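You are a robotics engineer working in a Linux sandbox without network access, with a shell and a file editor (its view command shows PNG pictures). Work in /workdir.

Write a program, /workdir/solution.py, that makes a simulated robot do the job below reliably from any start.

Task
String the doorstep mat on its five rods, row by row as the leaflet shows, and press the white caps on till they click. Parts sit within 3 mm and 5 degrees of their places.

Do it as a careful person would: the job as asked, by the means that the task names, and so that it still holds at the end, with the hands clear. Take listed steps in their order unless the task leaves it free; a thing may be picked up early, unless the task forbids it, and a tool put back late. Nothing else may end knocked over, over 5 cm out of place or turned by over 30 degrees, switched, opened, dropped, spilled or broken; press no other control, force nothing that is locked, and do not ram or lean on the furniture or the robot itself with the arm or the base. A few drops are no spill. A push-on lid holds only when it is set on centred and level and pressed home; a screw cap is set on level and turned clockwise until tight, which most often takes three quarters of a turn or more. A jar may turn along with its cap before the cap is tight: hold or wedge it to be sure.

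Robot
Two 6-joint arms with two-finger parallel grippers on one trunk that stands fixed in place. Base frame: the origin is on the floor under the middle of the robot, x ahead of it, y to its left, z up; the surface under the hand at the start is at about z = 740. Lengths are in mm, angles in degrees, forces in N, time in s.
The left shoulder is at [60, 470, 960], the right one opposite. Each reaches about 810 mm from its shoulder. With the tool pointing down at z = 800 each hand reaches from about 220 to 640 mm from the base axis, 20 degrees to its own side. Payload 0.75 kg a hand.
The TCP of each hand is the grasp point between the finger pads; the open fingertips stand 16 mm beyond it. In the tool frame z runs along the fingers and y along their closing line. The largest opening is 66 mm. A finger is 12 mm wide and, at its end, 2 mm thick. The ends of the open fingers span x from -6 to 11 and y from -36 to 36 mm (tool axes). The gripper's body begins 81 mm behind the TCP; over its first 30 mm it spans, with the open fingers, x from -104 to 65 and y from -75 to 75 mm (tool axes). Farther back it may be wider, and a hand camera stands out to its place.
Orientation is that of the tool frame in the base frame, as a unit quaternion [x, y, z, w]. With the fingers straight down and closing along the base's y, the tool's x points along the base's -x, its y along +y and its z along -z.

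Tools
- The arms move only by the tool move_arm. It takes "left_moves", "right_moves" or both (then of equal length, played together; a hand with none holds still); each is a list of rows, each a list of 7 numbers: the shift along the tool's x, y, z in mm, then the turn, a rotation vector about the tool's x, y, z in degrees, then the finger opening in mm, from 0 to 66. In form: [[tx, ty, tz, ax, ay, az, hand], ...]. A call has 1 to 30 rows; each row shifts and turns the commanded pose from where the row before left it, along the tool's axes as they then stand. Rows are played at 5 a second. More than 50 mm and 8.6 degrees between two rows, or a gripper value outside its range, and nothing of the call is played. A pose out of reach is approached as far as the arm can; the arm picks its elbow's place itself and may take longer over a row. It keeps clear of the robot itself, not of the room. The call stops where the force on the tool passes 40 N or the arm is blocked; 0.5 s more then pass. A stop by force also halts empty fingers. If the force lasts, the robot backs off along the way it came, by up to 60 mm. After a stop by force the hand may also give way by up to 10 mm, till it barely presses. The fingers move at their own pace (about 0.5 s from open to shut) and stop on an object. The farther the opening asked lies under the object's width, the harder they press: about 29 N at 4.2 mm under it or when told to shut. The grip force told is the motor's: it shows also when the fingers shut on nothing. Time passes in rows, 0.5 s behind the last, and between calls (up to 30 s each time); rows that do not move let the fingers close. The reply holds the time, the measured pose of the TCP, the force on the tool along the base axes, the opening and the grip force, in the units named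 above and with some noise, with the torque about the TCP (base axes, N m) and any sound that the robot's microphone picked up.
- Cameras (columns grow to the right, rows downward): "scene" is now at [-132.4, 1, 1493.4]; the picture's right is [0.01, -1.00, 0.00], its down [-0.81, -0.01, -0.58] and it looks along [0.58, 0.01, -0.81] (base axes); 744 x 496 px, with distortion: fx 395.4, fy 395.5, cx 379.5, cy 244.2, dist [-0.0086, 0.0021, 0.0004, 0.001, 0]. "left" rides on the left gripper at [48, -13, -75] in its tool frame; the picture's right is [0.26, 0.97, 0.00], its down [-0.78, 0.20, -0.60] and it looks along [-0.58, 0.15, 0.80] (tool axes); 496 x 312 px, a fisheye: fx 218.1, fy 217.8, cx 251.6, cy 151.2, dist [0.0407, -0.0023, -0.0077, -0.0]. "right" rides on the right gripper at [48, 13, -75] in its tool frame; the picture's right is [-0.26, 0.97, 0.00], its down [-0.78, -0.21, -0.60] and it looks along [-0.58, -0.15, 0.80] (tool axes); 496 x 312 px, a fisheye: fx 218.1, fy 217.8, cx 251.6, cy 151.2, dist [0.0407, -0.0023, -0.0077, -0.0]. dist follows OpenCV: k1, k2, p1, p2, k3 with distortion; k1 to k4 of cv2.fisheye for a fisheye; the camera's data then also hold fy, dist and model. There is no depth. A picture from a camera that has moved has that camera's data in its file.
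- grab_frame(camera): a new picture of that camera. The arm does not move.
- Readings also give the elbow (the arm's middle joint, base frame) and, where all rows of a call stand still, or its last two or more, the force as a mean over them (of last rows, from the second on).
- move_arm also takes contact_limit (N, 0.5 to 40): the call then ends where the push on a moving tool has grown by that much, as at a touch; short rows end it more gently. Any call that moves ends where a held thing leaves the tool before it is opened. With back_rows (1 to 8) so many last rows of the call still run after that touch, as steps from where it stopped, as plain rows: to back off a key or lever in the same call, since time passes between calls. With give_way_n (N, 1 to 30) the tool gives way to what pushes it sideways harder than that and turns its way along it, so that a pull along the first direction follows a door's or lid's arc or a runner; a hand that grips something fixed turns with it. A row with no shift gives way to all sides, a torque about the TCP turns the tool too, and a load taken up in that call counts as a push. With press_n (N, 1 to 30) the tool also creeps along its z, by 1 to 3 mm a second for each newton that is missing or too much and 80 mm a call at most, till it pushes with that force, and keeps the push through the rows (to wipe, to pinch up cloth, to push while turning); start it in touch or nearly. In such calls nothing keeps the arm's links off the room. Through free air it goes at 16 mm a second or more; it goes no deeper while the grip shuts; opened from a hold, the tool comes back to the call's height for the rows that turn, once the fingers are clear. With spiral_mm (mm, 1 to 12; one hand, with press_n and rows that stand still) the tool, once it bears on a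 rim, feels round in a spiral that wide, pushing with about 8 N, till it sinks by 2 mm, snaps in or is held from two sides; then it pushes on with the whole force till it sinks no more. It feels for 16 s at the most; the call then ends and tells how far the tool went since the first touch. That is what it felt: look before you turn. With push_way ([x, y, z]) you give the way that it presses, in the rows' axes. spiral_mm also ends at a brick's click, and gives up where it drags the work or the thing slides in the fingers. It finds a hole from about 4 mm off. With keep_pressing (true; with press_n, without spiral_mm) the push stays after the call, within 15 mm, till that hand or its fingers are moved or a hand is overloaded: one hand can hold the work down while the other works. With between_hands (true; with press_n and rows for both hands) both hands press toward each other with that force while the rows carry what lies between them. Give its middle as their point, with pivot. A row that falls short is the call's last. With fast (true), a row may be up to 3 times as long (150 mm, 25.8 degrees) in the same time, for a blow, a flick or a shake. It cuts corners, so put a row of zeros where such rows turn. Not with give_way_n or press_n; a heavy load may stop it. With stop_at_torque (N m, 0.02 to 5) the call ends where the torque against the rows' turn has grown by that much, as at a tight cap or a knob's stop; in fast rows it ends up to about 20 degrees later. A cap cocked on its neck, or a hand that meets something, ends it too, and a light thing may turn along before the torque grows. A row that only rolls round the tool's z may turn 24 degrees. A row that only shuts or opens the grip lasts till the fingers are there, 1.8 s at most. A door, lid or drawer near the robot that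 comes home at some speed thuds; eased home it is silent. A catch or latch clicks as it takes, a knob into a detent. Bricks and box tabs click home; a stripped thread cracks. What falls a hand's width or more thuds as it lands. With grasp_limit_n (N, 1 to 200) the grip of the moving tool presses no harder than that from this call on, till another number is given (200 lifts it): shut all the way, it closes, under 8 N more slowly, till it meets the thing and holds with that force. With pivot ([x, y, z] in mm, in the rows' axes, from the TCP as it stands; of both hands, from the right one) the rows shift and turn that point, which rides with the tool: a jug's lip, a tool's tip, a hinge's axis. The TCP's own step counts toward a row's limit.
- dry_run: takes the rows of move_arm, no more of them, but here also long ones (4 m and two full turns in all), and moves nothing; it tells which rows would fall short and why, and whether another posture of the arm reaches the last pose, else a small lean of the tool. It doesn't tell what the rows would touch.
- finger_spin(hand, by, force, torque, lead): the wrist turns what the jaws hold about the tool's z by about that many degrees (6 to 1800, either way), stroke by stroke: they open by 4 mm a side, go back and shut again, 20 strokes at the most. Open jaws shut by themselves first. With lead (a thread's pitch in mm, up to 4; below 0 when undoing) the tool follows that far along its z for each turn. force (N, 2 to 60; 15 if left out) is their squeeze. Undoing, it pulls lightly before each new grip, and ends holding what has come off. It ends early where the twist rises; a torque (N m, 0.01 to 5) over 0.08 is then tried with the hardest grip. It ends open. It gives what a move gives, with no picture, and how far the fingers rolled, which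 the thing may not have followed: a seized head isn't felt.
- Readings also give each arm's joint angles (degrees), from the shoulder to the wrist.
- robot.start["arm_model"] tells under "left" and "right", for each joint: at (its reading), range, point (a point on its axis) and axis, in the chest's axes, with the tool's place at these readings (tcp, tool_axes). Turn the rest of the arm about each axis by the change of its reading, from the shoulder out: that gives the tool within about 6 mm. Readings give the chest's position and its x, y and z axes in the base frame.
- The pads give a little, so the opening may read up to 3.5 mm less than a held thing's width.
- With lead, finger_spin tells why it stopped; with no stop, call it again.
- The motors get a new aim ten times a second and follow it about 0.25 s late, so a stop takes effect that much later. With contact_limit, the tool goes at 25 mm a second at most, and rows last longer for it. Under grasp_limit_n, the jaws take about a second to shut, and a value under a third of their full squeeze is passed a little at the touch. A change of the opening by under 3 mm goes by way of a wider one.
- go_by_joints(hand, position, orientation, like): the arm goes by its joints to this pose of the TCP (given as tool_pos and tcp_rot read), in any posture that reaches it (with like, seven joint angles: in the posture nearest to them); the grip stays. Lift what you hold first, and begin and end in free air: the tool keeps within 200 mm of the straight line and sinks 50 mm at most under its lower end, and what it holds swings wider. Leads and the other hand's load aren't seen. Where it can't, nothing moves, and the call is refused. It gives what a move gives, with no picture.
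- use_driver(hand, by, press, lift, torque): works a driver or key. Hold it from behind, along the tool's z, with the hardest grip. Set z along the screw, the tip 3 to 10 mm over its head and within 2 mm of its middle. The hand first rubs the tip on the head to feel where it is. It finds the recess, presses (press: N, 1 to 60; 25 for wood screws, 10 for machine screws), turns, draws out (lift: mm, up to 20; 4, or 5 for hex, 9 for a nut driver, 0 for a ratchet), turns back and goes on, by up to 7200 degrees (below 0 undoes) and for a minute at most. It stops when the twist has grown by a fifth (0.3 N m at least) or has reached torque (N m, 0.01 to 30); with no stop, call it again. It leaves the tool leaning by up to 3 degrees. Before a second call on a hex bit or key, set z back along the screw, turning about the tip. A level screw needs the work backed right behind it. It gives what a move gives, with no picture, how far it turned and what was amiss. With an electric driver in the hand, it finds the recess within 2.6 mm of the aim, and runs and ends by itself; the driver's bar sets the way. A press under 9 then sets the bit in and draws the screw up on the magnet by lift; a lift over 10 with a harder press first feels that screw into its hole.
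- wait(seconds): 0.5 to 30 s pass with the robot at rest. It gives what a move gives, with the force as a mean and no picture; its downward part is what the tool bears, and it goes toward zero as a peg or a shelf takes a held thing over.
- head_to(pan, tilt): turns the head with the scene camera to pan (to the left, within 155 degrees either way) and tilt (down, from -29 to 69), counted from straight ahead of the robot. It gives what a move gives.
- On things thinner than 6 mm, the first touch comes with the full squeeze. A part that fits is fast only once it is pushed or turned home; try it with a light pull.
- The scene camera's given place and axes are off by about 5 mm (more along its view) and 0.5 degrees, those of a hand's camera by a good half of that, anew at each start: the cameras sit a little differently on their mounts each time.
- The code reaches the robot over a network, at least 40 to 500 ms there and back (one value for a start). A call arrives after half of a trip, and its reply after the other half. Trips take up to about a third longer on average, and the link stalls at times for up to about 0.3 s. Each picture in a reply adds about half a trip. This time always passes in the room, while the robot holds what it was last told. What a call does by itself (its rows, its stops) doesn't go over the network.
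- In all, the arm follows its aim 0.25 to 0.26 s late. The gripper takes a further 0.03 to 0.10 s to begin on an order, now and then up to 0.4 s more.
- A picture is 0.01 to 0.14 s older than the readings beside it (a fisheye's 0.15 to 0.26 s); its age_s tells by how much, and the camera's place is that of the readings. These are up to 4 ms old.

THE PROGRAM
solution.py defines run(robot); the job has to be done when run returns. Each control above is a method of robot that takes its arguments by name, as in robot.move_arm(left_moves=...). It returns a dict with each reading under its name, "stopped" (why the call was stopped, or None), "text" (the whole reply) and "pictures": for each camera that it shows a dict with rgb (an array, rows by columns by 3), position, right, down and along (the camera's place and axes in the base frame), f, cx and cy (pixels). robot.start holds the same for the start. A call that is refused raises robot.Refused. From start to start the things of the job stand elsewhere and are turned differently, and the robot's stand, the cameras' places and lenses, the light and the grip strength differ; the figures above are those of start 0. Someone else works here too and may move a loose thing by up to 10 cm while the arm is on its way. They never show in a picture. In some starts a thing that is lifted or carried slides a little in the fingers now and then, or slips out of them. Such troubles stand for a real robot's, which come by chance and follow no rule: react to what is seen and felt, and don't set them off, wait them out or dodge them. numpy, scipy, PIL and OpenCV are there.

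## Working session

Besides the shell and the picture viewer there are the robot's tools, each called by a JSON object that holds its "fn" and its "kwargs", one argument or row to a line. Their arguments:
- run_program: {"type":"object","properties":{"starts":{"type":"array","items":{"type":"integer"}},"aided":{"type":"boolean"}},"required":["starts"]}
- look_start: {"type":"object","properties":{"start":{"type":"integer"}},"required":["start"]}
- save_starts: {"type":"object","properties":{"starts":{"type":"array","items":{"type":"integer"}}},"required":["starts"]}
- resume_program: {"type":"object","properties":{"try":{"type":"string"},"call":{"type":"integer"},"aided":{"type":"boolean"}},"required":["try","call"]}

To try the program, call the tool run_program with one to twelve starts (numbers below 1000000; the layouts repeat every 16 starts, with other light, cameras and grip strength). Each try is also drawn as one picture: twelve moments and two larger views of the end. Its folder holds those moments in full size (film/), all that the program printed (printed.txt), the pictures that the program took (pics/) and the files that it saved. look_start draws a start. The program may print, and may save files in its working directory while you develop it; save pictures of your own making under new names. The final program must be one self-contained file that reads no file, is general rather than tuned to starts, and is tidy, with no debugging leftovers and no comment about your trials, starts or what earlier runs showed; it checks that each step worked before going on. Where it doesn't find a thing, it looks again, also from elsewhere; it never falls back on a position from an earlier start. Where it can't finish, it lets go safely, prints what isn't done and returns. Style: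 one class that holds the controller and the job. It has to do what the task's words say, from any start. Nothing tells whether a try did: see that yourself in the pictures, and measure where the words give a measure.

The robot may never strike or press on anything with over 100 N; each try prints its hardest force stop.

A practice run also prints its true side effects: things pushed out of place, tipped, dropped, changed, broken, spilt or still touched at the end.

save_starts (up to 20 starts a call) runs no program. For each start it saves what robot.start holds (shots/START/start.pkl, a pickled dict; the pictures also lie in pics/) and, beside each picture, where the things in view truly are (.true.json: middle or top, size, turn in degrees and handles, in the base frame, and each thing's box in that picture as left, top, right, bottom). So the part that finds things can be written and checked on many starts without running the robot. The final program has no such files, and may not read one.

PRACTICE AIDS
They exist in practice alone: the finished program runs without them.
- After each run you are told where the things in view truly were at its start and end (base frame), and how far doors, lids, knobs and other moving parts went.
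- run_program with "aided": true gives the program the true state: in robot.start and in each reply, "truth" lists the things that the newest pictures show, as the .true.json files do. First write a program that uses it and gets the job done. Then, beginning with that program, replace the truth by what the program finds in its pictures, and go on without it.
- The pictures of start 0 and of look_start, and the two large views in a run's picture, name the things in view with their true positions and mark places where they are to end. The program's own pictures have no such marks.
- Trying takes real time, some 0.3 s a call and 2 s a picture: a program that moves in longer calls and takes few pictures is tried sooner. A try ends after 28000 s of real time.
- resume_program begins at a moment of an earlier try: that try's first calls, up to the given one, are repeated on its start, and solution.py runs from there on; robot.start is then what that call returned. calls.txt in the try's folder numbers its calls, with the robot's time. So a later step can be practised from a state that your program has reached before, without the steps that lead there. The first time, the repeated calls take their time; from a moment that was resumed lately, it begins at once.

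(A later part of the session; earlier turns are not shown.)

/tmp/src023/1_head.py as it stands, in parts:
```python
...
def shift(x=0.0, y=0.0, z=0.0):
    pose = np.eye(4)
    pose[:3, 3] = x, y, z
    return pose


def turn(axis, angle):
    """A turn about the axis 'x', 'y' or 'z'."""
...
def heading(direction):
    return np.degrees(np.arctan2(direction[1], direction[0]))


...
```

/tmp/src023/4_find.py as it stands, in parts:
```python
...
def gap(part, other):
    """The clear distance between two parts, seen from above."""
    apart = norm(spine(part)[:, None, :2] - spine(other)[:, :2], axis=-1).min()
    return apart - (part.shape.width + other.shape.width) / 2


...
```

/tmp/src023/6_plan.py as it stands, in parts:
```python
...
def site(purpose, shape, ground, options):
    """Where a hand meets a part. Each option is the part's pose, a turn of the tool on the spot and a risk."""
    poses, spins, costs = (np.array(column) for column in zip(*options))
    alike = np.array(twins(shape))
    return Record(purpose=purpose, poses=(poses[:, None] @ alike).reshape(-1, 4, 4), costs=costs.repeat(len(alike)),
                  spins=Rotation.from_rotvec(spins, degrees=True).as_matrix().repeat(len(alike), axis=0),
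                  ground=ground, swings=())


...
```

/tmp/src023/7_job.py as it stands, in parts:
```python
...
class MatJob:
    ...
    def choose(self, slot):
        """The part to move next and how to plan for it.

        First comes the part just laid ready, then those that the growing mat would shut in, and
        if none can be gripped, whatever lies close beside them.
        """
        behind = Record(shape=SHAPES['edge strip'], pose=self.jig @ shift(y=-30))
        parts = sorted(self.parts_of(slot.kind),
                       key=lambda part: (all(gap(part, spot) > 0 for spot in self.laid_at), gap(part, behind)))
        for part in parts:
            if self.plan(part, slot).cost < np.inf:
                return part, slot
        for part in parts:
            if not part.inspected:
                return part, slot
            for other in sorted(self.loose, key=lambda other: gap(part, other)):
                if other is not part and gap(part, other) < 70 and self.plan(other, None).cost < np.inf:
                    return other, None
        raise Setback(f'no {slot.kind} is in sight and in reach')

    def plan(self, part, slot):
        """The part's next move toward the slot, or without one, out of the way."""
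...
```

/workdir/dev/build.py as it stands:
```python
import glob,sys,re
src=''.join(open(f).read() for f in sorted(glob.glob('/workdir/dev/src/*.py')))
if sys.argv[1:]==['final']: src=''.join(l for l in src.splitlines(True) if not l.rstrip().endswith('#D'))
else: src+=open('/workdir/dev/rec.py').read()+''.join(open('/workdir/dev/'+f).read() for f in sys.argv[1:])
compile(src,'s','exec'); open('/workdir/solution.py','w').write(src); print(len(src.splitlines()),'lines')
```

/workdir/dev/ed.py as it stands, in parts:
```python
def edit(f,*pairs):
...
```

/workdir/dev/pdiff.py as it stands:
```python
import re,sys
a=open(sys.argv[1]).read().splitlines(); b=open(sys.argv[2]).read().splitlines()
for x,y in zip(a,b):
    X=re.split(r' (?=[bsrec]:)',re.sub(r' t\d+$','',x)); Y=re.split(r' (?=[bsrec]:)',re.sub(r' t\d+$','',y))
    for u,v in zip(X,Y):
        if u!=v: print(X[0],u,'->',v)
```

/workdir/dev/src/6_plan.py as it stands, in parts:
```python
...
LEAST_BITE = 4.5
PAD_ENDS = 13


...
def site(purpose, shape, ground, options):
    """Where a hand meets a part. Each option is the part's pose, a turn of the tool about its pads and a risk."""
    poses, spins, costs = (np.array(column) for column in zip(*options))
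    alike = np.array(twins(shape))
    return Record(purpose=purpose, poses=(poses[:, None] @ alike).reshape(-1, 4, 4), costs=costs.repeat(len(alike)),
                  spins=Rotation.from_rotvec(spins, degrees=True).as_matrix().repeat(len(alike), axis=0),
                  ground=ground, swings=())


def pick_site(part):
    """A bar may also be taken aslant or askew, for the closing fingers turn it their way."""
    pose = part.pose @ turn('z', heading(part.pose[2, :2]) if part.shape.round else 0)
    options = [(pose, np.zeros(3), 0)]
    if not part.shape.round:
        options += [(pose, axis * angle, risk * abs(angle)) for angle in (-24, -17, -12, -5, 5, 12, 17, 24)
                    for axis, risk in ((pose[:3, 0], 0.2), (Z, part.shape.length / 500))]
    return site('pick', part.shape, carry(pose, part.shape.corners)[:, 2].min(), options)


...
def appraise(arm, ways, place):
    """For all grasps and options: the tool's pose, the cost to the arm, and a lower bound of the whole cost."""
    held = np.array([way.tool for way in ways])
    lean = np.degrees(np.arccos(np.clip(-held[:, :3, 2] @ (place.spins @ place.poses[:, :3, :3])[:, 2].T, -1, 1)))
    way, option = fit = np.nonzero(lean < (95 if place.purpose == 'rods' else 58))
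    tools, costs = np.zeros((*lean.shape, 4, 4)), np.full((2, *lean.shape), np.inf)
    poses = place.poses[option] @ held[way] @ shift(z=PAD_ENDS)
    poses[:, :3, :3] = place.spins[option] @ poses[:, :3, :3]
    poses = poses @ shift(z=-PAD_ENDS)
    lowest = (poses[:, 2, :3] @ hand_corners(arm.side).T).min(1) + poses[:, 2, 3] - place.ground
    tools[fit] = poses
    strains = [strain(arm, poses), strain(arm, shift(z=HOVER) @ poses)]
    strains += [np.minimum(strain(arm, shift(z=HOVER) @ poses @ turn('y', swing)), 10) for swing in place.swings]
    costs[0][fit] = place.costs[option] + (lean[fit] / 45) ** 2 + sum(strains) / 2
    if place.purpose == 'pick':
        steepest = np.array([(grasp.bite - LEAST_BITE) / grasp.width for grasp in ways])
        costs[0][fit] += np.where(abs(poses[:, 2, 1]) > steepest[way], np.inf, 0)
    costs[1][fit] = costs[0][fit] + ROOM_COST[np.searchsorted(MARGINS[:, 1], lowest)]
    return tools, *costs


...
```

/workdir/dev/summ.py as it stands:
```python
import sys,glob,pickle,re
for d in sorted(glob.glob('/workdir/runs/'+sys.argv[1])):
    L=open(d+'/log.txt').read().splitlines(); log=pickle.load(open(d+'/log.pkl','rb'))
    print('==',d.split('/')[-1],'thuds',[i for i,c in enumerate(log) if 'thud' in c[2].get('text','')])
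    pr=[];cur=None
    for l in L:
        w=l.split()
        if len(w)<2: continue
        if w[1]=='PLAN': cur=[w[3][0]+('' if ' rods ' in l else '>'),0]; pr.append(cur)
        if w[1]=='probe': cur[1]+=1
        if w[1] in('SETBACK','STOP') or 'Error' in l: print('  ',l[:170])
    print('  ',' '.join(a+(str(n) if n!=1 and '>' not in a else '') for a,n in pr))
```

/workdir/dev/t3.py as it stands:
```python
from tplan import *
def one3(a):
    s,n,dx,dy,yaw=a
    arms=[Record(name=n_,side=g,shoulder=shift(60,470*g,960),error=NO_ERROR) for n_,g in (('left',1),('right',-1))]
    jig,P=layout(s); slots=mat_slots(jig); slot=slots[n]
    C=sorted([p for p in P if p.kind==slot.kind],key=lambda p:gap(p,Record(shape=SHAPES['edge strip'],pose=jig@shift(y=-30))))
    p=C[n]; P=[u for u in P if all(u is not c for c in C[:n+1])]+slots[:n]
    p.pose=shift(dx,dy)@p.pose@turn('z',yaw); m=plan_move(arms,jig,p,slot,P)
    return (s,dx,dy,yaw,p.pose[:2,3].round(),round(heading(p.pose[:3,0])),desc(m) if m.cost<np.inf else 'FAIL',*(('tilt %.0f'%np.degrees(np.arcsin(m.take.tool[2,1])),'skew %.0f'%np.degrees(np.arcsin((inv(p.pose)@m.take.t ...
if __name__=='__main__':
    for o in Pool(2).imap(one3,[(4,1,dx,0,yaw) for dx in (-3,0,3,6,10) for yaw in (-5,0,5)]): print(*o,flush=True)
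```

```bash
cd /workdir/dev; export OMP_NUM_THREADS=1; PYTHONPATH=. python - <<'EOF'
from ed import edit
edit('6_plan.py','PAD_ENDS = 13\n','',
'''    poses = place.poses[option] @ held[way] @ shift(z=PAD_ENDS)
    poses[:, :3, :3] = place.spins[option] @ poses[:, :3, :3]
    poses = poses @ shift(z=-PAD_ENDS)
''','''    poses = place.poses[option] @ held[way]
    poses[:, :3, :3] = place.spins[option] @ poses[:, :3, :3]
''',"a turn of the tool about its pads and a risk","a turn of the tool on the spot and a risk",
'''    """A bar may also be taken aslant or askew, for the closing fingers turn it their way."""
    pose = part.pose @ turn('z', heading(part.pose[2, :2]) if part.shape.round else 0)
    options = [(pose, np.zeros(3), 0)]
    if not part.shape.round:
        options += [(pose, axis * angle, risk * abs(angle)) for angle in (-24, -17, -12, -5, 5, 12, 17, 24)
                    for axis, risk in ((pose[:3, 0], 0.2), (Z, part.shape.length / 500))]
''','''    """A bar may also be taken aslant or askew: kept between the fingertips, it turns their way as they close."""
    pose = part.pose @ turn('z', heading(part.pose[2, :2]) if part.shape.round else 0)
    options = [(pose, np.zeros(3), 0)]
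    for angle in () if part.shape.round else (-24, -17, -12, -5, 5, 12, 17, 24):
        for axis, risk in ((pose[:3, 0], 0.2), (Z, part.shape.length / 500)):
            centring = shift(*np.cross(np.radians(axis * angle), 13 * Z))
            options.append((centring @ pose, axis * angle, risk * abs(angle)))
''')
edit('7_job.py','''                if other is not part and gap(part, other) < 70 and self.plan(other, None).cost < np.inf:''','''                if gap(part, other) < 70 and self.plan(other, None).cost < np.inf:''',
'''        First comes the part just laid ready, then those that the growing mat would shut in, and
        if none can be gripped, whatever lies close beside them.
''','''        First comes the part just laid ready, then those that the growing mat would shut in. If none
        can be brought to the slot, one is fetched to a free spot, or else whatever lies close beside it.
''')
EOF
python t3.py; python t2.py; python tplan.py $(seq 0 15) > /tmp/p_24.txt; grep -c FAIL /tmp/p_24.txt; python pdiff.py /tmp/p_new.txt /tmp/p_24.txt; grep -n "def gap" -A5 src/*.py
```

```text
4 -3 0 -5 [733. 323.] -75 L31(l34/57 s20 q104 @376,193) tilt 24 skew -0 bite 17 q [ -7.  62.  49. -23.  41.  87.] 47.2 7.7
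4 -3 0 0 [733. 323.] -70 L32(l30/57 s40 q99 @376,193) tilt 17 skew -0 bite 12 q [ -5.  62.  45. -21.  49.  80.] 59.2 5.5
4 -3 0 5 [733. 323.] -65 L30(l30/57 s40 q65 @376,-167) tilt 17 skew 0 bite 12 q [ -6.  60.  50. -19.  45.  73.] 59.2 4.3
4 0 0 -5 [736. 323.] -75 L32(l34/57 s20 q104 @376,193) tilt 24 skew -0 bite 17 q [ -7.  62.  47. -23.  42.  87.] 47.2 8.4
4 0 0 0 [736. 323.] -70 L30(l34/57 s20 q104 @376,193) tilt 24 skew 0 bite 17 q [ -8.  61.  50. -19.  38.  80.] 47.2 7.3
4 0 0 5 [736. 323.] -65 L31(l30/57 s40 q65 @376,-167) tilt 17 skew 0 bite 12 q [ -6.  61.  48. -19.  46.  73.] 59.2 4.7
4 3 0 -5 [739. 323.] -75 L33(l34/57 s20 q104 @376,193) tilt 24 skew -0 bite 17 q [ -7.  63.  45. -22.  43.  86.] 47.2 9.8
4 3 0 0 [739. 323.] -70 L33(l34/57 s20 q104 @376,193) tilt 24 skew 0 bite 17 q [ -8.  62.  48. -19.  39.  79.] 47.2 10.3
4 3 0 5 [739. 323.] -65 L31(l30/57 s40 q65 @376,-167) tilt 17 skew 0 bite 12 q [ -6.  62.  46. -18.  47.  73.] 59.2 5.2
4 6 0 -5 [742. 323.] -75 L33(l34/57 s40 q99 @376,193) tilt 24 skew -0 bite 17 q [ -5.  62.  48. -24.  42.  90.] 47.2 8.1
4 6 0 0 [742. 323.] -70 L32(l34/57 s20 q104 @376,193) tilt 24 skew 0 bite 17 q [ -8.  63.  47. -19.  40.  79.] 47.2 8.6
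4 6 0 5 [742. 323.] -65 L32(l30/57 s40 q65 @376,-167) tilt 17 skew 0 bite 12 q [ -6.  63.  44. -18.  48.  72.] 59.2 6.0
4 10 0 -5 [746. 323.] -75 L35(l34/57 s40 q99 @376,193) tilt 24 skew -0 bite 17 q [ -5.  63.  45. -23.  43.  89.] 47.2 9.7
4 10 0 0 [746. 323.] -70 L35(l34/57 s40 q99 @376,193) tilt 24 skew 0 bite 17 q [ -6.  61.  50. -20.  39.  82.] 47.2 9.9
4 10 0 5 [746. 323.] -65 L34(l34/57 s20 q104 @376,193) tilt 24 skew 0 bite 17 q [ -9.  62.  47. -14.  38.  70.] 47.2 11.0
5 -3 [605.  82.] L32(l43/43 s40 q58 f0) [1.   0.09 0.  ] 31.2 8.60923076923077
5 -1.5 [606.5  82. ] L33(l43/43 s40 q58 f0) [1.   0.09 0.  ] 31.2 8.60923076923077
5 0 [608.  82.] L34(l43/43 s40 q58 f0) [1.   0.09 0.  ] 35.2 8.60923076923077
5 1.5 [609.5  82. ] L26(l43/43 s40 q58 f0) [1.   0.09 0.  ] 35.2 8.60923076923077
5 3 [611.  82.] L22(l50/50 s40 q63 f0) [1.   0.09 0.  ] 35.2 8.60923076923077
7 -3 [614. 119.] L21(l35/35 s40 q66 f0) [ 0.98  0.17 -0.09] 35.2 8.60923076923077
7 -1.5 [615.5 119. ] L21(l43/43 s20 q68 f0) [1.   0.09 0.  ] 35.2 6.6523076923076925
7 0 [617. 119.] L22(l43/43 s40 q70 f0) [ 0.98  0.17 -0.09] 47.2 8.60923076923077
7 1.5 [618.5 119. ] L17(l35/35 s40 q66 f0) [ 0.98  0.17 -0.09] 47.2 8.60923076923077
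7 3 [620. 119.] L18(l35/35 s40 q66 f0) [ 0.98  0.17 -0.09] 47.2 8.60923076923077
0
0:  r:R16(l23/15 s-0 q56 @406,23)L7(l50/50 s-0 q37 f47) -> r:R16(l19/15 s-0 q56 @406,23)L7(l50/50 s-0 q37 f47)
0:  e:L19(l26/20 s-0 q64 @406,-16)R4(l50/50 s10 q39 f0) -> e:R14(l52/50 s10 q38 f0)
1:  b:L6(l44/43 s20 q56 f5) -> b:L7(l43/43 s20 q56 f0)
2:  b:L11(l30/25 s20 q36 f0) -> b:L9(l42/35 s-0 q44 f9)
3:  b:L6(l43/43 s20 q57 f11) -> b:L6(l44/43 s20 q56 f5)
4:  b:L32(l34/57 s20 q104 @376,193)L6(l25/90 s10 q73 f34) -> b:L30(l34/57 s20 q104 @376,193)L6(l25/90 s10 q73 f34)
5:  b:L33(l43/43 s40 q58 f0) -> b:L34(l43/43 s40 q58 f0)
5:  r:R8(l30/25 s20 q47 f29) -> r:R7(l30/25 s10 q44 f32)
7:  b:L22(l35/35 s40 q66 f0) -> b:L22(l43/43 s40 q70 f0)
8:  b:L10(l30/25 s40 q43 f32) -> b:L9(l30/25 s40 q43 f32)
9:  b:L9(l44/43 s40 q66 f0) -> b:L9(l44/43 s20 q64 f5)
12:  r:R7(l0/0 s10 q53 @446,-47)L2(l43/43 s-0 q46 f0) -> r:L13(l42/35 s40 q46 f9)
13:  b:L19(l26/20 s-20 q105 @366,103)R8(l43/43 s10 q43 f62) -> b:L18(l23/15 s10 q70 @366,103)R8(l43/43 s10 q43 f62)
src/4_find.py:88:def gap(part, other):
src/4_find.py-89-    """The clear distance between two parts, seen from above."""
src/4_find.py-90-    apart = norm(spine(part)[:, None, :2] - spine(other)[:, :2], axis=-1).min()
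src/4_find.py-91-    return apart - (part.shape.width + other.shape.width) / 2
src/4_find.py-92-
src/4_find.py-93-
```

```bash
cd /workdir/dev; export OMP_NUM_THREADS=1; python build.py; cat rec.py; python -c "import ast;ast.parse(open('/workdir/solution.py').read())"; df -h /workdir | tail -1
```

```text
1716 lines

import pickle, time, traceback
NOTES=[]; KEEP=[]; CALLS=[]; MOVES=[]
def OFFSET(job,attempt): return (0,0,0)
def say(*a): NOTES.append('%d '%(len(CALLS)-1)+' '.join('['+' '.join('%.1f'%x if abs(v).max()>1 else '%.2f'%x for x in v)+']' if isinstance(v,np.ndarray) else '%.2f'%v if isinstance(v,(float,np.floating)) else str(v) for v in a))
class Rec:
    def __init__(s,r): s.r=r; s.start=r.start; s.Refused=r.Refused; s.log=CALLS; CALLS.append(('start',{},s.thin(r.start)))
    def thin(s,r):
        r=dict(r); r['pictures']={c:{k:v for k,v in p.items() if k!='rgb'} for c,p in r.get('pictures',{}).items()}; return r
    def __getattr__(s,n):
        def f(**k):
            r=getattr(s.r,n)(**k); s.log.append((n,k,s.thin(r))); return r
        return f
    def save(s): pickle.dump(s.log,open('log.pkl','wb')); open('log.txt','w').write('\n'.join(NOTES)+'\n')
def MAIN(job): job.run()
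def run(robot):
    robot=Rec(robot); job=MatJob(robot)
    try: MAIN(job)
    except Exception: say(traceback.format_exc()); print(traceback.format_exc()[-120:])
    finally:
        robot.save()
        pickle.dump(dict(owners={o.name:dict(error=o.error,tint=getattr(o,'tint',None)) for o in job.arms+[job.head]},jig=job.jig,keep=KEEP,moves=MOVES),open('state.pkl','wb'))
        print('filled',len(job.filled),'setbacks',sum('SETBACK' in n for n in NOTES),'cpu %.0f'%time.process_time())
/dev/vda        252G  6.6G   75G   9% /
```

{"fn": "run_program", "kwargs": {
  "starts": [388,1668,52,64,66,76,85,87],
  "aided": true
}}

```text
start 388: the program ran to its end; ended at 1945 s after 1104 calls; force stops 0; side effects: none; picture: runs/025_start388/film.png
truly, at the start (base frame, mm): black mat link middle [352.0, 414.0, 764.0], turned -88.0 degrees; black mat link middle [444.0, 511.0, 762.0], turned 38.0 degrees; round spacer middle [525.0, 225.0, 764.0], turned -21.0 degrees; red mat link middle [435.0, -231.0, 764.0], turned -99.0 degrees; red mat link middle [527.0, -157.0, 764.0], turned 93.0 degrees; round spacer middle [548.0, 532.0, 755.0], turned -109.0 degrees; black mat link middle [736.0, 323.0, 764.0], turned -70.0 degrees; black mat link middle [612.0, 348.0, 764.0], turned -100.0 degrees; round spacer middle [363.0, 303.0, 764.0], turned -175.0 degrees; red mat link middle [666.0, -262.0, 764.0], turned 13.0 degrees; red mat link middle [363.0, -313.0, 764.0], turned 82.0 degrees; round spacer middle [484.0, 315.0, 764.0], turned 132.0 degrees; long edge strip middle [403.0, 75.0, 760.0], turned -109.0 degrees; rod cap middle [512.0, -512.0, 749.0], turned -173.0 degrees; rod cap middle [507.0, -384.0, 758.0], turned -145.0 degrees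; rod cap middle [548.0, -344.0, 758.0], turned -63.0 degrees
truly, at the end (base frame, mm): black mat link middle [606.0, -7.0, 794.0], turned -90.0 degrees; black mat link middle [606.0, 152.0, 854.0], turned -90.0 degrees; round spacer middle [606.0, -128.0, 794.0], turned -138.0 degrees; red mat link middle [606.0, 73.0, 884.0], turned -90.0 degrees; red mat link middle [606.0, 72.0, 824.0], turned 90.0 degrees; round spacer middle [606.0, 192.0, 884.0], turned -100.0 degrees; black mat link middle [606.0, -7.0, 854.0], turned 90.0 degrees; black mat link middle [606.0, 153.0, 794.0], turned -90.0 degrees; round spacer middle [606.0, -127.0, 854.0], turned -162.0 degrees; red mat link middle [606.0, -87.0, 824.0], turned 90.0 degrees; red mat link middle [606.0, -87.0, 884.0], turned -90.0 degrees; round spacer middle [606.0, 192.0, 824.0], turned 92.0 degrees; long edge strip middle [606.0, 33.0, 910.0], turned 90.0 degrees; rod cap middle [606.0, -127.0, 931.0], turned -178.0 degrees; rod cap middle [606.0, 33.0, 931.0], turned -149.0 degrees; rod cap middle [606.0, 193.0, 931.0], turned -153.0 degrees
filled 18 setbacks 1 cpu 186

start 1668: the program ran to its end; ended at 1600 s after 1024 calls; force stops 0; side effects: none; picture: runs/025_start1668/film.png
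truly, at the start (base frame, mm): black mat link middle [352.0, 414.0, 764.0], turned -88.0 degrees; black mat link middle [444.0, 511.0, 762.0], turned 38.0 degrees; round spacer middle [525.0, 225.0, 764.0], turned -21.0 degrees; red mat link middle [435.0, -231.0, 764.0], turned -99.0 degrees; red mat link middle [527.0, -157.0, 764.0], turned 93.0 degrees; round spacer middle [548.0, 532.0, 755.0], turned -109.0 degrees; black mat link middle [736.0, 323.0, 764.0], turned -70.0 degrees; black mat link middle [612.0, 348.0, 764.0], turned -100.0 degrees; round spacer middle [363.0, 303.0, 764.0], turned -175.0 degrees; red mat link middle [666.0, -262.0, 764.0], turned 13.0 degrees; red mat link middle [363.0, -313.0, 764.0], turned 82.0 degrees; round spacer middle [484.0, 315.0, 764.0], turned 132.0 degrees; long edge strip middle [403.0, 75.0, 760.0], turned -109.0 degrees; rod cap middle [512.0, -512.0, 749.0], turned -173.0 degrees; rod cap middle [507.0, -384.0, 758.0], turned -145.0 degrees; rod cap middle [548.0, -344.0, 758.0], turned -63.0 degrees
truly, at the end (base frame, mm): black mat link middle [606.0, 153.0, 854.0], turned 90.0 degrees; black mat link middle [606.0, -6.0, 854.0], turned 90.0 degrees; round spacer middle [606.0, -126.0, 794.0], turned -53.0 degrees; red mat link middle [606.0, 73.0, 884.0], turned -90.0 degrees; red mat link middle [606.0, 73.0, 824.0], turned 90.0 degrees; round spacer middle [606.0, 193.0, 884.0], turned -89.0 degrees; black mat link middle [606.0, -6.0, 794.0], turned 90.0 degrees; black mat link middle [606.0, 153.0, 794.0], turned -90.0 degrees; round spacer middle [606.0, -127.0, 854.0], turned 125.0 degrees; red mat link middle [606.0, -86.0, 824.0], turned 90.0 degrees; red mat link middle [606.0, -87.0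, 884.0], turned -90.0 degrees; round spacer middle [606.0, 193.0, 824.0], turned 20.0 degrees; long edge strip middle [606.0, 34.0, 910.0], turned 90.0 degrees; rod cap middle [606.0, -126.0, 931.0], turned -71.0 degrees; rod cap middle [606.0, 34.0, 931.0], turned -84.0 degrees; rod cap middle [606.0, 194.0, 931.0], turned 67.0 degrees
filled 18 setbacks 1 cpu 171

start 52: the program ran to its end; ended at 1727 s after 1025 calls; force stops 0; side effects: none; picture: runs/025_start52/film.png
truly, at the start (base frame, mm): black mat link middle [352.0, 414.0, 764.0], turned -88.0 degrees; black mat link middle [444.0, 511.0, 762.0], turned 38.0 degrees; round spacer middle [525.0, 225.0, 764.0], turned -21.0 degrees; red mat link middle [435.0, -231.0, 764.0], turned -99.0 degrees; red mat link middle [527.0, -157.0, 764.0], turned 93.0 degrees; round spacer middle [548.0, 532.0, 755.0], turned -109.0 degrees; black mat link middle [736.0, 323.0, 764.0], turned -70.0 degrees; black mat link middle [612.0, 348.0, 764.0], turned -100.0 degrees; round spacer middle [363.0, 303.0, 764.0], turned -175.0 degrees; red mat link middle [666.0, -262.0, 764.0], turned 13.0 degrees; red mat link middle [363.0, -313.0, 764.0], turned 82.0 degrees; round spacer middle [484.0, 315.0, 764.0], turned 132.0 degrees; long edge strip middle [403.0, 75.0, 760.0], turned -109.0 degrees; rod cap middle [512.0, -512.0, 749.0], turned -173.0 degrees; rod cap middle [507.0, -384.0, 758.0], turned -145.0 degrees; rod cap middle [548.0, -344.0, 758.0], turned -63.0 degrees
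truly, at the end (base frame, mm): black mat link middle [606.0, 153.0, 854.0], turned -90.0 degrees; black mat link middle [606.0, -6.0, 854.0], turned 90.0 degrees; round spacer middle [606.0, -126.0, 794.0], turned -62.0 degrees; red mat link middle [606.0, 74.0, 884.0], turned -90.0 degrees; red mat link middle [607.0, 74.0, 824.0], turned 90.0 degrees; round spacer middle [606.0, 193.0, 884.0], turned -55.0 degrees; black mat link middle [606.0, -7.0, 794.0], turned 90.0 degrees; black mat link middle [607.0, 153.0, 794.0], turned -90.0 degrees; round spacer middle [606.0, -127.0, 854.0], turned 154.0 degrees; red mat link middle [607.0, -87.0, 824.0], turned 90.0 degrees; red mat link middle [606.0, -87.0, 884.0], turned -90.0 degrees; round spacer middle [606.0, 193.0, 824.0], turned 22.0 degrees; long edge strip middle [606.0, 34.0, 910.0], turned 90.0 degrees; rod cap middle [606.0, -127.0, 931.0], turned -175.0 degrees; rod cap middle [606.0, 33.0, 931.0], turned -56.0 degrees; rod cap middle [606.0, 193.0, 931.0], turned 116.0 degrees
filled 18 setbacks 0 cpu 160

start 64: the program ran to its end; ended at 1393 s after 916 calls; force stops 0; side effects: none; picture: runs/025_start64/film.png
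truly, at the start (base frame, mm): black mat link middle [392.0, 174.0, 764.0], turned -12.0 degrees; black mat link middle [345.0, 262.0, 764.0], turned -40.0 degrees; round spacer middle [358.0, 472.0, 755.0], turned -46.0 degrees; red mat link middle [313.0, -248.0, 764.0], turned -118.0 degrees; red mat link middle [665.0, -311.0, 764.0], turned -67.0 degrees; round spacer middle [556.0, 247.0, 764.0], turned -109.0 degrees; black mat link middle [569.0, 305.0, 764.0], turned 13.0 degrees; black mat link middle [687.0, 262.0, 764.0], turned -53.0 degrees; round spacer middle [562.0, 466.0, 755.0], turned 136.0 degrees; red mat link middle [357.0, -45.0, 764.0], turned 119.0 degrees; red mat link middle [543.0, -387.0, 764.0], turned 42.0 degrees; round spacer middle [598.0, 413.0, 764.0], turned -80.0 degrees; long edge strip middle [481.0, 13.0, 760.0], turned 88.0 degrees; rod cap middle [336.0, -469.0, 758.0], turned -17.0 degrees; rod cap middle [441.0, -391.0, 758.0], turned 74.0 degrees; rod cap middle [443.0, -508.0, 749.0], turned 115.0 degrees
truly, at the end (base frame, mm): black mat link middle [557.0, -57.0, 794.0], turned -90.0 degrees; black mat link middle [556.0, -58.0, 854.0], turned 90.0 degrees; round spacer middle [556.0, 143.0, 884.0], turned 158.0 degrees; red mat link middle [557.0, -137.0, 884.0], turned 90.0 degrees; red mat link middle [556.0, 23.0, 824.0], turned 90.0 degrees; round spacer middle [557.0, -177.0, 794.0], turned -101.0 degrees; black mat link middle [556.0, 103.0, 854.0], turned -90.0 degrees; black mat link middle [556.0, 103.0, 794.0], turned -90.0 degrees; round spacer middle [557.0, -177.0, 854.0], turned -101.0 degrees; red mat link middle [556.0, 23.0, 884.0], turned 90.0 degrees; red mat link middle [556.0, -138.0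, 824.0], turned 91.0 degrees; round spacer middle [557.0, 143.0, 824.0], turned -114.0 degrees; long edge strip middle [556.0, -17.0, 910.0], turned 90.0 degrees; rod cap middle [556.0, -177.0, 931.0], turned -177.0 degrees; rod cap middle [556.0, 143.0, 931.0], turned -147.0 degrees; rod cap middle [556.0, -97.0, 931.0], turned -126.0 degrees
filled 18 setbacks 0 cpu 99

start 66: the program ran to its end; ended at 1309 s after 904 calls; force stops 0; side effects: none; picture: runs/025_start66/film.png
truly, at the start (base frame, mm): black mat link middle [427.0, 289.0, 764.0], turned -95.0 degrees; black mat link middle [678.0, 363.0, 764.0], turned 77.0 degrees; round spacer middle [480.0, 484.0, 755.0], turned -62.0 degrees; red mat link middle [398.0, -292.0, 764.0], turned -117.0 degrees; red mat link middle [648.0, -282.0, 764.0], turned 180.0 degrees; round spacer middle [562.0, 329.0, 764.0], turned -127.0 degrees; black mat link middle [494.0, 431.0, 764.0], turned -7.0 degrees; black mat link middle [563.0, 233.0, 764.0], turned -105.0 degrees; round spacer middle [326.0, 158.0, 764.0], turned -92.0 degrees; red mat link middle [300.0, -436.0, 764.0], turned -77.0 degrees; red mat link middle [305.0, -161.0, 764.0], turned 90.0 degrees; round spacer middle [364.0, 357.0, 764.0], turned 87.0 degrees; long edge strip middle [396.0, -17.0, 760.0], turned -90.0 degrees; rod cap middle [311.0, -293.0, 758.0], turned -148.0 degrees; rod cap middle [392.0, -436.0, 758.0], turned -80.0 degrees; rod cap middle [475.0, -453.0, 758.0], turned -89.0 degrees
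truly, at the end (base frame, mm): black mat link middle [557.0, -58.0, 794.0], turned -90.0 degrees; black mat link middle [557.0, 102.0, 854.0], turned -90.0 degrees; round spacer middle [556.0, 143.0, 884.0], turned 77.0 degrees; red mat link middle [557.0, -138.0, 824.0], turned -90.0 degrees; red mat link middle [556.0, 23.0, 824.0], turned -90.0 degrees; round spacer middle [556.0, -177.0, 794.0], turned -45.0 degrees; black mat link middle [556.0, -57.0, 854.0], turned 90.0 degrees; black mat link middle [557.0, 103.0, 794.0], turned -90.0 degrees; round spacer middle [556.0, 143.0, 824.0], turned -103.0 degrees; red mat link middle [557.0, -137.0, 884.0], turned -90.0 degrees; red mat link middle [556.0, 23.0, 884.0], turned 90.0 degrees; round spacer middle [557.0, -177.0, 854.0], turned -13.0 degrees; long edge strip middle [556.0, -17.0, 910.0], turned -90.0 degrees; rod cap middle [556.0, -97.0, 931.0], turned -95.0 degrees; rod cap middle [556.0, -177.0, 931.0], turned 41.0 degrees; rod cap middle [556.0, -17.0, 931.0], turned 7.0 degrees
filled 18 setbacks 0 cpu 106

start 76: the program ran to its end; ended at 1677 s after 879 calls; force stops 0; side effects: none; picture: runs/025_start76/film.png
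truly, at the start (base frame, mm): black mat link middle [389.0, 465.0, 764.0], turned 177.0 degrees; black mat link middle [539.0, 394.0, 764.0], turned -13.0 degrees; round spacer middle [429.0, 235.0, 764.0], turned -18.0 degrees; red mat link middle [328.0, -206.0, 764.0], turned 65.0 degrees; red mat link middle [648.0, -421.0, 764.0], turned 168.0 degrees; round spacer middle [442.0, 126.0, 764.0], turned -9.0 degrees; black mat link middle [557.0, 503.0, 763.0], turned 69.0 degrees; black mat link middle [673.0, 354.0, 764.0], turned -62.0 degrees; round spacer middle [353.0, 389.0, 764.0], turned 54.0 degrees; red mat link middle [665.0, -320.0, 764.0], turned 170.0 degrees; red mat link middle [478.0, -80.0, 764.0], turned 89.0 degrees; round spacer middle [367.0, 338.0, 764.0], turned 91.0 degrees; long edge strip middle [346.0, 82.0, 760.0], turned 94.0 degrees; rod cap middle [316.0, -302.0, 758.0], turned 169.0 degrees; rod cap middle [393.0, -233.0, 758.0], turned -71.0 degrees; rod cap middle [455.0, -353.0, 758.0], turned 110.0 degrees
truly, at the end (base frame, mm): black mat link middle [556.0, -7.0, 854.0], turned -90.0 degrees; black mat link middle [556.0, -7.0, 794.0], turned -90.0 degrees; round spacer middle [556.0, 192.0, 824.0], turned 45.0 degrees; red mat link middle [556.0, 73.0, 884.0], turned 90.0 degrees; red mat link middle [556.0, -87.0, 884.0], turned -90.0 degrees; round spacer middle [556.0, -127.0, 794.0], turned -8.0 degrees; black mat link middle [556.0, 153.0, 854.0], turned -90.0 degrees; black mat link middle [557.0, 153.0, 794.0], turned -90.0 degrees; round spacer middle [556.0, 192.0, 884.0], turned 59.0 degrees; red mat link middle [556.0, -87.0, 824.0], turned -90.0 degrees; red mat link middle [556.0, 73.0, 824.0],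 turned 89.0 degrees; round spacer middle [556.0, -128.0, 854.0], turned -173.0 degrees; long edge strip middle [556.0, 32.0, 910.0], turned 90.0 degrees; rod cap middle [556.0, -127.0, 931.0], turned 87.0 degrees; rod cap middle [556.0, 33.0, 931.0], turned -2.0 degrees; rod cap middle [556.0, -47.0, 931.0], turned 174.0 degrees
filled 18 setbacks 0 cpu 114

start 85: the program ran to its end; ended at 3122 s after 1610 calls; force stops 0; side effects: none; picture: runs/025_start85/film.png
truly, at the start (base frame, mm): black mat link middle [416.0, 268.0, 764.0], turned 38.0 degrees; black mat link middle [608.0, 82.0, 764.0], turned 90.0 degrees; round spacer middle [467.0, 112.0, 764.0], turned -27.0 degrees; red mat link middle [455.0, -162.0, 764.0], turned -83.0 degrees; red mat link middle [481.0, -427.0, 764.0], turned 140.0 degrees; round spacer middle [567.0, 284.0, 764.0], turned -131.0 degrees; black mat link middle [547.0, 195.0, 764.0], turned 12.0 degrees; black mat link middle [657.0, 277.0, 764.0], turned -30.0 degrees; round spacer middle [365.0, 439.0, 764.0], turned 121.0 degrees; red mat link middle [330.0, -41.0, 764.0], turned -85.0 degrees; red mat link middle [689.0, -315.0, 764.0], turned 123.0 degrees; round spacer middle [648.0, 359.0, 764.0], turned -123.0 degrees; long edge strip middle [396.0, -17.0, 760.0], turned -90.0 degrees; rod cap middle [361.0, -316.0, 758.0], turned -70.0 degrees; rod cap middle [407.0, -447.0, 758.0], turned -75.0 degrees; rod cap middle [412.0, -541.0, 749.0], turned -32.0 degrees
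truly, at the end (base frame, mm): black mat link middle [556.0, -58.0, 854.0], turned 90.0 degrees; black mat link middle [555.0, 102.0, 794.0], turned 90.0 degrees; round spacer middle [556.0, -177.0, 794.0], turned -20.0 degrees; red mat link middle [433.0, -176.0, 776.0], turned 177.0 degrees; red mat link middle [556.0, 23.0, 884.0], turned -91.0 degrees; round spacer middle [556.0, 143.0, 824.0], turned -127.0 degrees; black mat link middle [556.0, -57.0, 794.0], turned -90.0 degrees; black mat link middle [555.0, 103.0, 854.0], turned -90.0 degrees; round spacer middle [556.0, 142.0, 884.0], turned 141.0 degrees; red mat link middle [556.0, -138.0, 824.0], turned -90.0 degrees; red mat link middle [556.0, 22.0, 824.0], turned -90.0 degrees; round spacer middle [556.0, -177.0, 854.0], turned -33.0 degrees; long edge strip middle [396.0, -17.0, 760.0], turned -90.0 degrees; rod cap middle [361.0, -316.0, 758.0], turned -70.0 degrees; rod cap middle [407.0, -447.0, 758.0], turned -75.0 degrees; rod cap middle [412.0, -541.0, 749.0], turned -32.0 degrees
Not done: red link of row 4, edge strip of row 5, cap of row 6, cap of row 6, cap of row 6, cap of row 6, cap of row 6 (no red link is in sight and in reach).
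filled 11 setbacks 18 cpu 412

start 87: the program ran to its end; ended at 1650 s after 926 calls; force stops 0; side effects: none; picture: runs/025_start87/film.png
truly, at the start (base frame, mm): black mat link middle [476.0, 338.0, 764.0], turned 37.0 degrees; black mat link middle [617.0, 119.0, 764.0], turned -80.0 degrees; round spacer middle [333.0, 371.0, 764.0], turned 21.0 degrees; red mat link middle [622.0, -412.0, 752.0], turned -9.0 degrees; red mat link middle [494.0, -399.0, 762.0], turned -110.0 degrees; round spacer middle [391.0, 356.0, 764.0], turned 102.0 degrees; black mat link middle [636.0, 343.0, 764.0], turned -159.0 degrees; black mat link middle [387.0, 572.0, 761.0], turned 149.0 degrees; round spacer middle [400.0, 465.0, 764.0], turned -116.0 degrees; red mat link middle [506.0, -202.0, 764.0], turned -90.0 degrees; red mat link middle [318.0, -222.0, 764.0], turned 78.0 degrees; round spacer middle [487.0, 489.0, 764.0], turned 165.0 degrees; long edge strip middle [396.0, 83.0, 760.0], turned -90.0 degrees; rod cap middle [380.0, -281.0, 758.0], turned 9.0 degrees; rod cap middle [416.0, -235.0, 758.0], turned 170.0 degrees; rod cap middle [490.0, -293.0, 758.0], turned -179.0 degrees
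truly, at the end (base frame, mm): black mat link middle [556.0, 203.0, 854.0], turned -90.0 degrees; black mat link middle [557.0, 203.0, 794.0], turned -90.0 degrees; round spacer middle [557.0, -77.0, 854.0], turned 90.0 degrees; red mat link middle [557.0, -36.0, 884.0], turned 90.0 degrees; red mat link middle [557.0, 124.0, 884.0], turned -90.0 degrees; round spacer middle [556.0, -77.0, 794.0], turned 171.0 degrees; black mat link middle [556.0, 42.0, 794.0], turned 90.0 degrees; black mat link middle [556.0, 43.0, 854.0], turned -90.0 degrees; round spacer middle [556.0, 243.0, 884.0], turned 13.0 degrees; red mat link middle [557.0, 124.0, 824.0], turned -90.0 degrees; red mat link middle [557.0, -37.0, 824.0], turned 90.0 degrees; round spacer middle [557.0, 243.0, 824.0], turned 155.0 degrees; long edge strip middle [556.0, 83.0, 910.0], turned -90.0 degrees; rod cap middle [556.0, -77.0, 931.0], turned 88.0 degrees; rod cap middle [556.0, 163.0, 931.0], turned -57.0 degrees; rod cap middle [556.0, 83.0, 931.0], turned 167.0 degrees
filled 18 setbacks 2 cpu 143
```

```bash
cd /workdir/dev; export OMP_NUM_THREADS=1; python summ.py '025*' | cut -c1-200 | head -70; grep -v "glide\|depth \|changes\|near" ../runs/025_start85/log.txt | awk '$1>540' | grep -v travel | cut -c1-200 | head -120
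```

```text
== 025_start1668 thuds []
   202 SETBACK the spacer is not where it was seen
   b b> b s> s s r> r r b b> b2 s> s s r> r r e> e c> c c> c c c c
== 025_start388 thuds []
   980 SETBACK the cap sits badly in the fingers
   b b> b> b s> s s r> r r b b s> s s r> r r e> e c> c c> c c0 c c c
== 025_start52 thuds []
   b b> b s> s s r> r r b b> b s> s s r> r r e> e c> c c> c c c c
== 025_start64 thuds []
   b b> b s> s s r> r r b b> b s> s s r r e c> c c c c c
== 025_start66 thuds []
   b b> b s> s s r> r r b b> b s> s s r r e c> c c c c c
== 025_start76 thuds []
   b b> b s s r r b b s> s s r r e c> c c> c c c c
== 025_start85 thuds []
   284 STOP ['stopped in row 8 (right hand): the held thing left the tool; the commanded pose is now the measured one']
   284 SETBACK the red link slipped out of the fingers
   293 SETBACK the red link is not where it was seen
   747 SETBACK no red link is in sight and in reach
   804 SETBACK no red link is in sight and in reach
   862 SETBACK no red link is in sight and in reach
   920 SETBACK no red link is in sight and in reach
   978 SETBACK no red link is in sight and in reach
   1035 SETBACK no red link is in sight and in reach
   1097 SETBACK no red link is in sight and in reach
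   1154 SETBACK no red link is in sight and in reach
   1212 SETBACK no red link is in sight and in reach
   1270 SETBACK no red link is in sight and in reach
   1332 SETBACK no red link is in sight and in reach
   1389 SETBACK no red link is in sight and in reach
   1445 SETBACK no red link is in sight and in reach
   1502 SETBACK no red link is in sight and in reach
   1555 SETBACK no red link is in sight and in reach
   1609 SETBACK no red link is in sight and in reach
   b b> b s s r0 r> r r b b> b s> s s2 r
== 025_start87 thuds []
   269 SETBACK the red link is not where it was seen
   801 SETBACK the cap sits badly in the fingers
   b b s> s s r> r r b b s s r> r r e c> c c> c c0 c c c
547   sits black link scene [0.22 -0.24 0.88] 0.63 0.85
548   sits spacer scene [0.01 -0.00 0.03] 0.23 0.00
550   inspect spacer [646.0 358.1 764.3] [-1.8 -0.3 0.3] up 1.00 [0.64] 0.94 True
561   gripped 22.00 24.00
564   held [0.96 0.32 0.11 0.15 -0.28 0.03] [0.67] at [644.0 358.5 784.6]
574   sits spacer scene [0.01 -0.00 0.04] 0.23 0.00
574   found spacer [323.1 64.3 764.0] 0.67 scene
576   inspect spacer [322.7 64.1 764.4] [-0.38 -0.19 0.42] up 1.00 [0.79] 0.89 True
586   gripped 22.80 24.00
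589   held [-0.71 0.26 0.58 0.12 0.47 0.04] [0.83] at [323.4 62.7 783.4]
593   held [-0.04 0.03 -0.10 0.06 -0.25 0.02] [0.82] at [552.9 -177.9 963.5]
593   probe (0, 0) 1.19 95.00
602   held [0.02 -0.00 -0.05 0.01 -0.02 -0.00] [0.84] at [552.4 -178.0 934.2]
609   sits spacer scene [0.09 -0.02 0.40] 0.54 1.00
610   sits spacer scene [-0.00 -0.01 -0.02] 0.20 0.00
612   inspect spacer [361.6 441.9 767.8] [-6.8 0.8 3.6] up 0.98 [0.73] 0.97 True
614   inspect spacer [360.7 440.7 767.4] [-7.7 -0.4 3.2] up 0.98 [0.72 0.60] 0.83 True
624   gripped 22.80 24.00
627   held [0.04 0.51 0.49 0.11 0.40 0.05] [0.57] at [358.3 439.8 790.9]
630   held [-0.1 0.2 0.4 0.1 1.0 0.0] [0.60] at [556.0 145.0 961.4]
630   probe (0, 0) 0.87 65.00
638   held [0.22 -0.21 0.01 -0.04 -0.48 -0.04] [0.57] at [553.4 142.7 948.3]
644   held [0.1 -0.1 -0.4 -0.0 -1.4 -0.0] [0.58] at [553.1 142.7 960.8]
644   probe (0, 0) 0.56 65.00
652   held [0.18 0.01 -0.08 0.00 -0.90 -0.01] [0.55] at [553.6 144.2 934.5]
658   sits spacer scene [0.08 -0.14 0.22] 0.71 0.95
659   sits red link scene [0.04 0.02 0.17] 0.34 0.01
661   inspect red link [476.7 -428.6 764.2] [0.15 -0.59 0.15] up 1.00 [0.80] 1.00 True
671   gripped 23.40 23.20
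674   held [-1.4 0.3 0.1 0.2 -0.1 0.1] [0.79] at [479.2 -425.8 792.4]
678   held [0.15 0.01 0.03 0.16 0.07 -0.03] [0.77] at [550.3 19.4 954.7]
678   probe (0, 0) 4.38 49.79
687   held [-0.8 0.0 -0.9 -0.0 -2.2 0.1] [0.81] at [551.6 22.0 934.9]
692   sits red link scene [0.13 0.09 0.54] 0.69 1.00
693   sits red link scene [-0.07 0.03 -0.37] 0.38 0.00
695   search [491.1 -437.7 762.8] True 142
697   search [431.1 -437.5 762.8] True 119
699   search [371.1 -437.3 762.8] True 111
701   search [551.5 -317.9 762.8] True 103
703   search [311.1 -437.0 762.8] True 94
705   search [432.0 -197.5 762.8] True 91
707   search [311.8 -257.0 762.8] True 85
709   search [612.0 -198.2 762.8] True 79
711   search [731.8 -258.6 762.8] True 78
713   search [612.2 -138.2 762.8] True 76
715   search [312.2 -137.0 762.8] True 73
717   search [790.6 -558.8 762.8] True 67
719   search [791.8 -258.8 762.8] True 66
721   search [612.4 -78.2 762.8] True 65
723   search [612.7 -18.2 762.8] True 64
725   search [312.7 -17.0 762.8] True 63
728   search [612.9 41.8 762.8] True 59
731   search [613.1 101.8 762.8] True 58
733   search [313.1 103.0 762.8] True 48
735   search [613.3 161.8 762.8] True 39
737   search [313.6 223.0 762.8] True 35
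739   search [733.6 221.4 762.8] True 25
741   search [553.8 282.1 762.8] True 19
743   search [793.6 221.2 762.8] True 9
745   search [314.0 343.0 762.8] True 7
747   search [674.7 521.6 762.8] True 0
747 SETBACK no red link is in sight and in reach
749   sits red link scene [-0.06 0.03 -0.35] 0.38 0.00
751   search [491.1 -437.7 762.8] True 142
753   search [431.1 -437.5 762.8] True 124
755   search [551.3 -377.9 762.8] True 116
757   search [371.1 -437.3 762.8] True 107
759   search [311.1 -437.0 762.8] True 101
761   search [491.8 -257.7 762.8] True 97
763   search [431.8 -257.5 762.8] True 86
765   search [371.8 -257.3 762.8] True 83
767   search [312.0 -197.0 762.8] True 79
769   search [731.8 -258.6 762.8] True 74
771   search [612.2 -138.2 762.8] True 72
773   search [790.6 -558.8 762.8] True 70
775   search [791.8 -258.8 762.8] True 69
777   search [612.4 -78.2 762.8] True 68
779   search [612.7 -18.2 762.8] True 67
782   search [432.9 42.5 762.8] True 66
784   search [372.9 42.7 762.8] True 58
786   search [612.9 41.8 762.8] True 54
788   search [613.1 101.8 762.8] True 53
790   search [313.1 103.0 762.8] True 44
792   search [613.3 161.8 762.8] True 38
794   search [313.6 223.0 762.8] True 34
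796   search [733.6 221.4 762.8] True 24
798   search [793.6 221.2 762.8] True 18
800   search [554.0 342.1 762.8] True 16
802   search [314.0 343.0 762.8] True 8
804   search [494.5 462.3 762.8] True 1
804 SETBACK no red link is in sight and in reach
806   sits red link scene [-0.07 0.03 -0.37] 0.38 0.00
808   search [491.1 -437.7 762.8] True 142
810   search [431.1 -437.5 762.8] True 123
812   search [551.3 -377.9 762.8] True 115
814   search [371.1 -437.3 762.8] True 106
816   search [311.1 -437.0 762.8] True 102
818   search [491.8 -257.7 762.8] True 98
820   search [431.8 -257.5 762.8] True 87
822   search [371.8 -257.3 762.8] True 84
824   search [311.8 -257.0 762.8] True 80
826   search [731.8 -258.6 762.8] True 76
828   search [612.2 -138.2 762.8] True 74
830   search [790.6 -558.8 762.8] True 71
832   search [791.8 -258.8 762.8] True 70
834   search [612.4 -78.2 762.8] True 69
836   search [432.7 -17.5 762.8] True 68
838   search [612.7 -18.2 762.8] True 64
841   search [612.9 41.8 762.8] True 63
844   search [312.9 43.0 762.8] True 62
846   search [613.1 101.8 762.8] True 53
848   search [613.3 161.8 762.8] True 43
850   search [313.3 163.0 762.8] True 39
852   search [553.6 222.1 762.8] True 30
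854   search [733.6 221.4 762.8] True 22
856   search [793.6 221.2 762.8] True 17
858   search [313.8 283.0 762.8] True 15
860   search [494.2 402.3 762.8] True 5
862   search [614.7 521.8 762.8] True 1
862 SETBACK no red link is in sight and in reach
```

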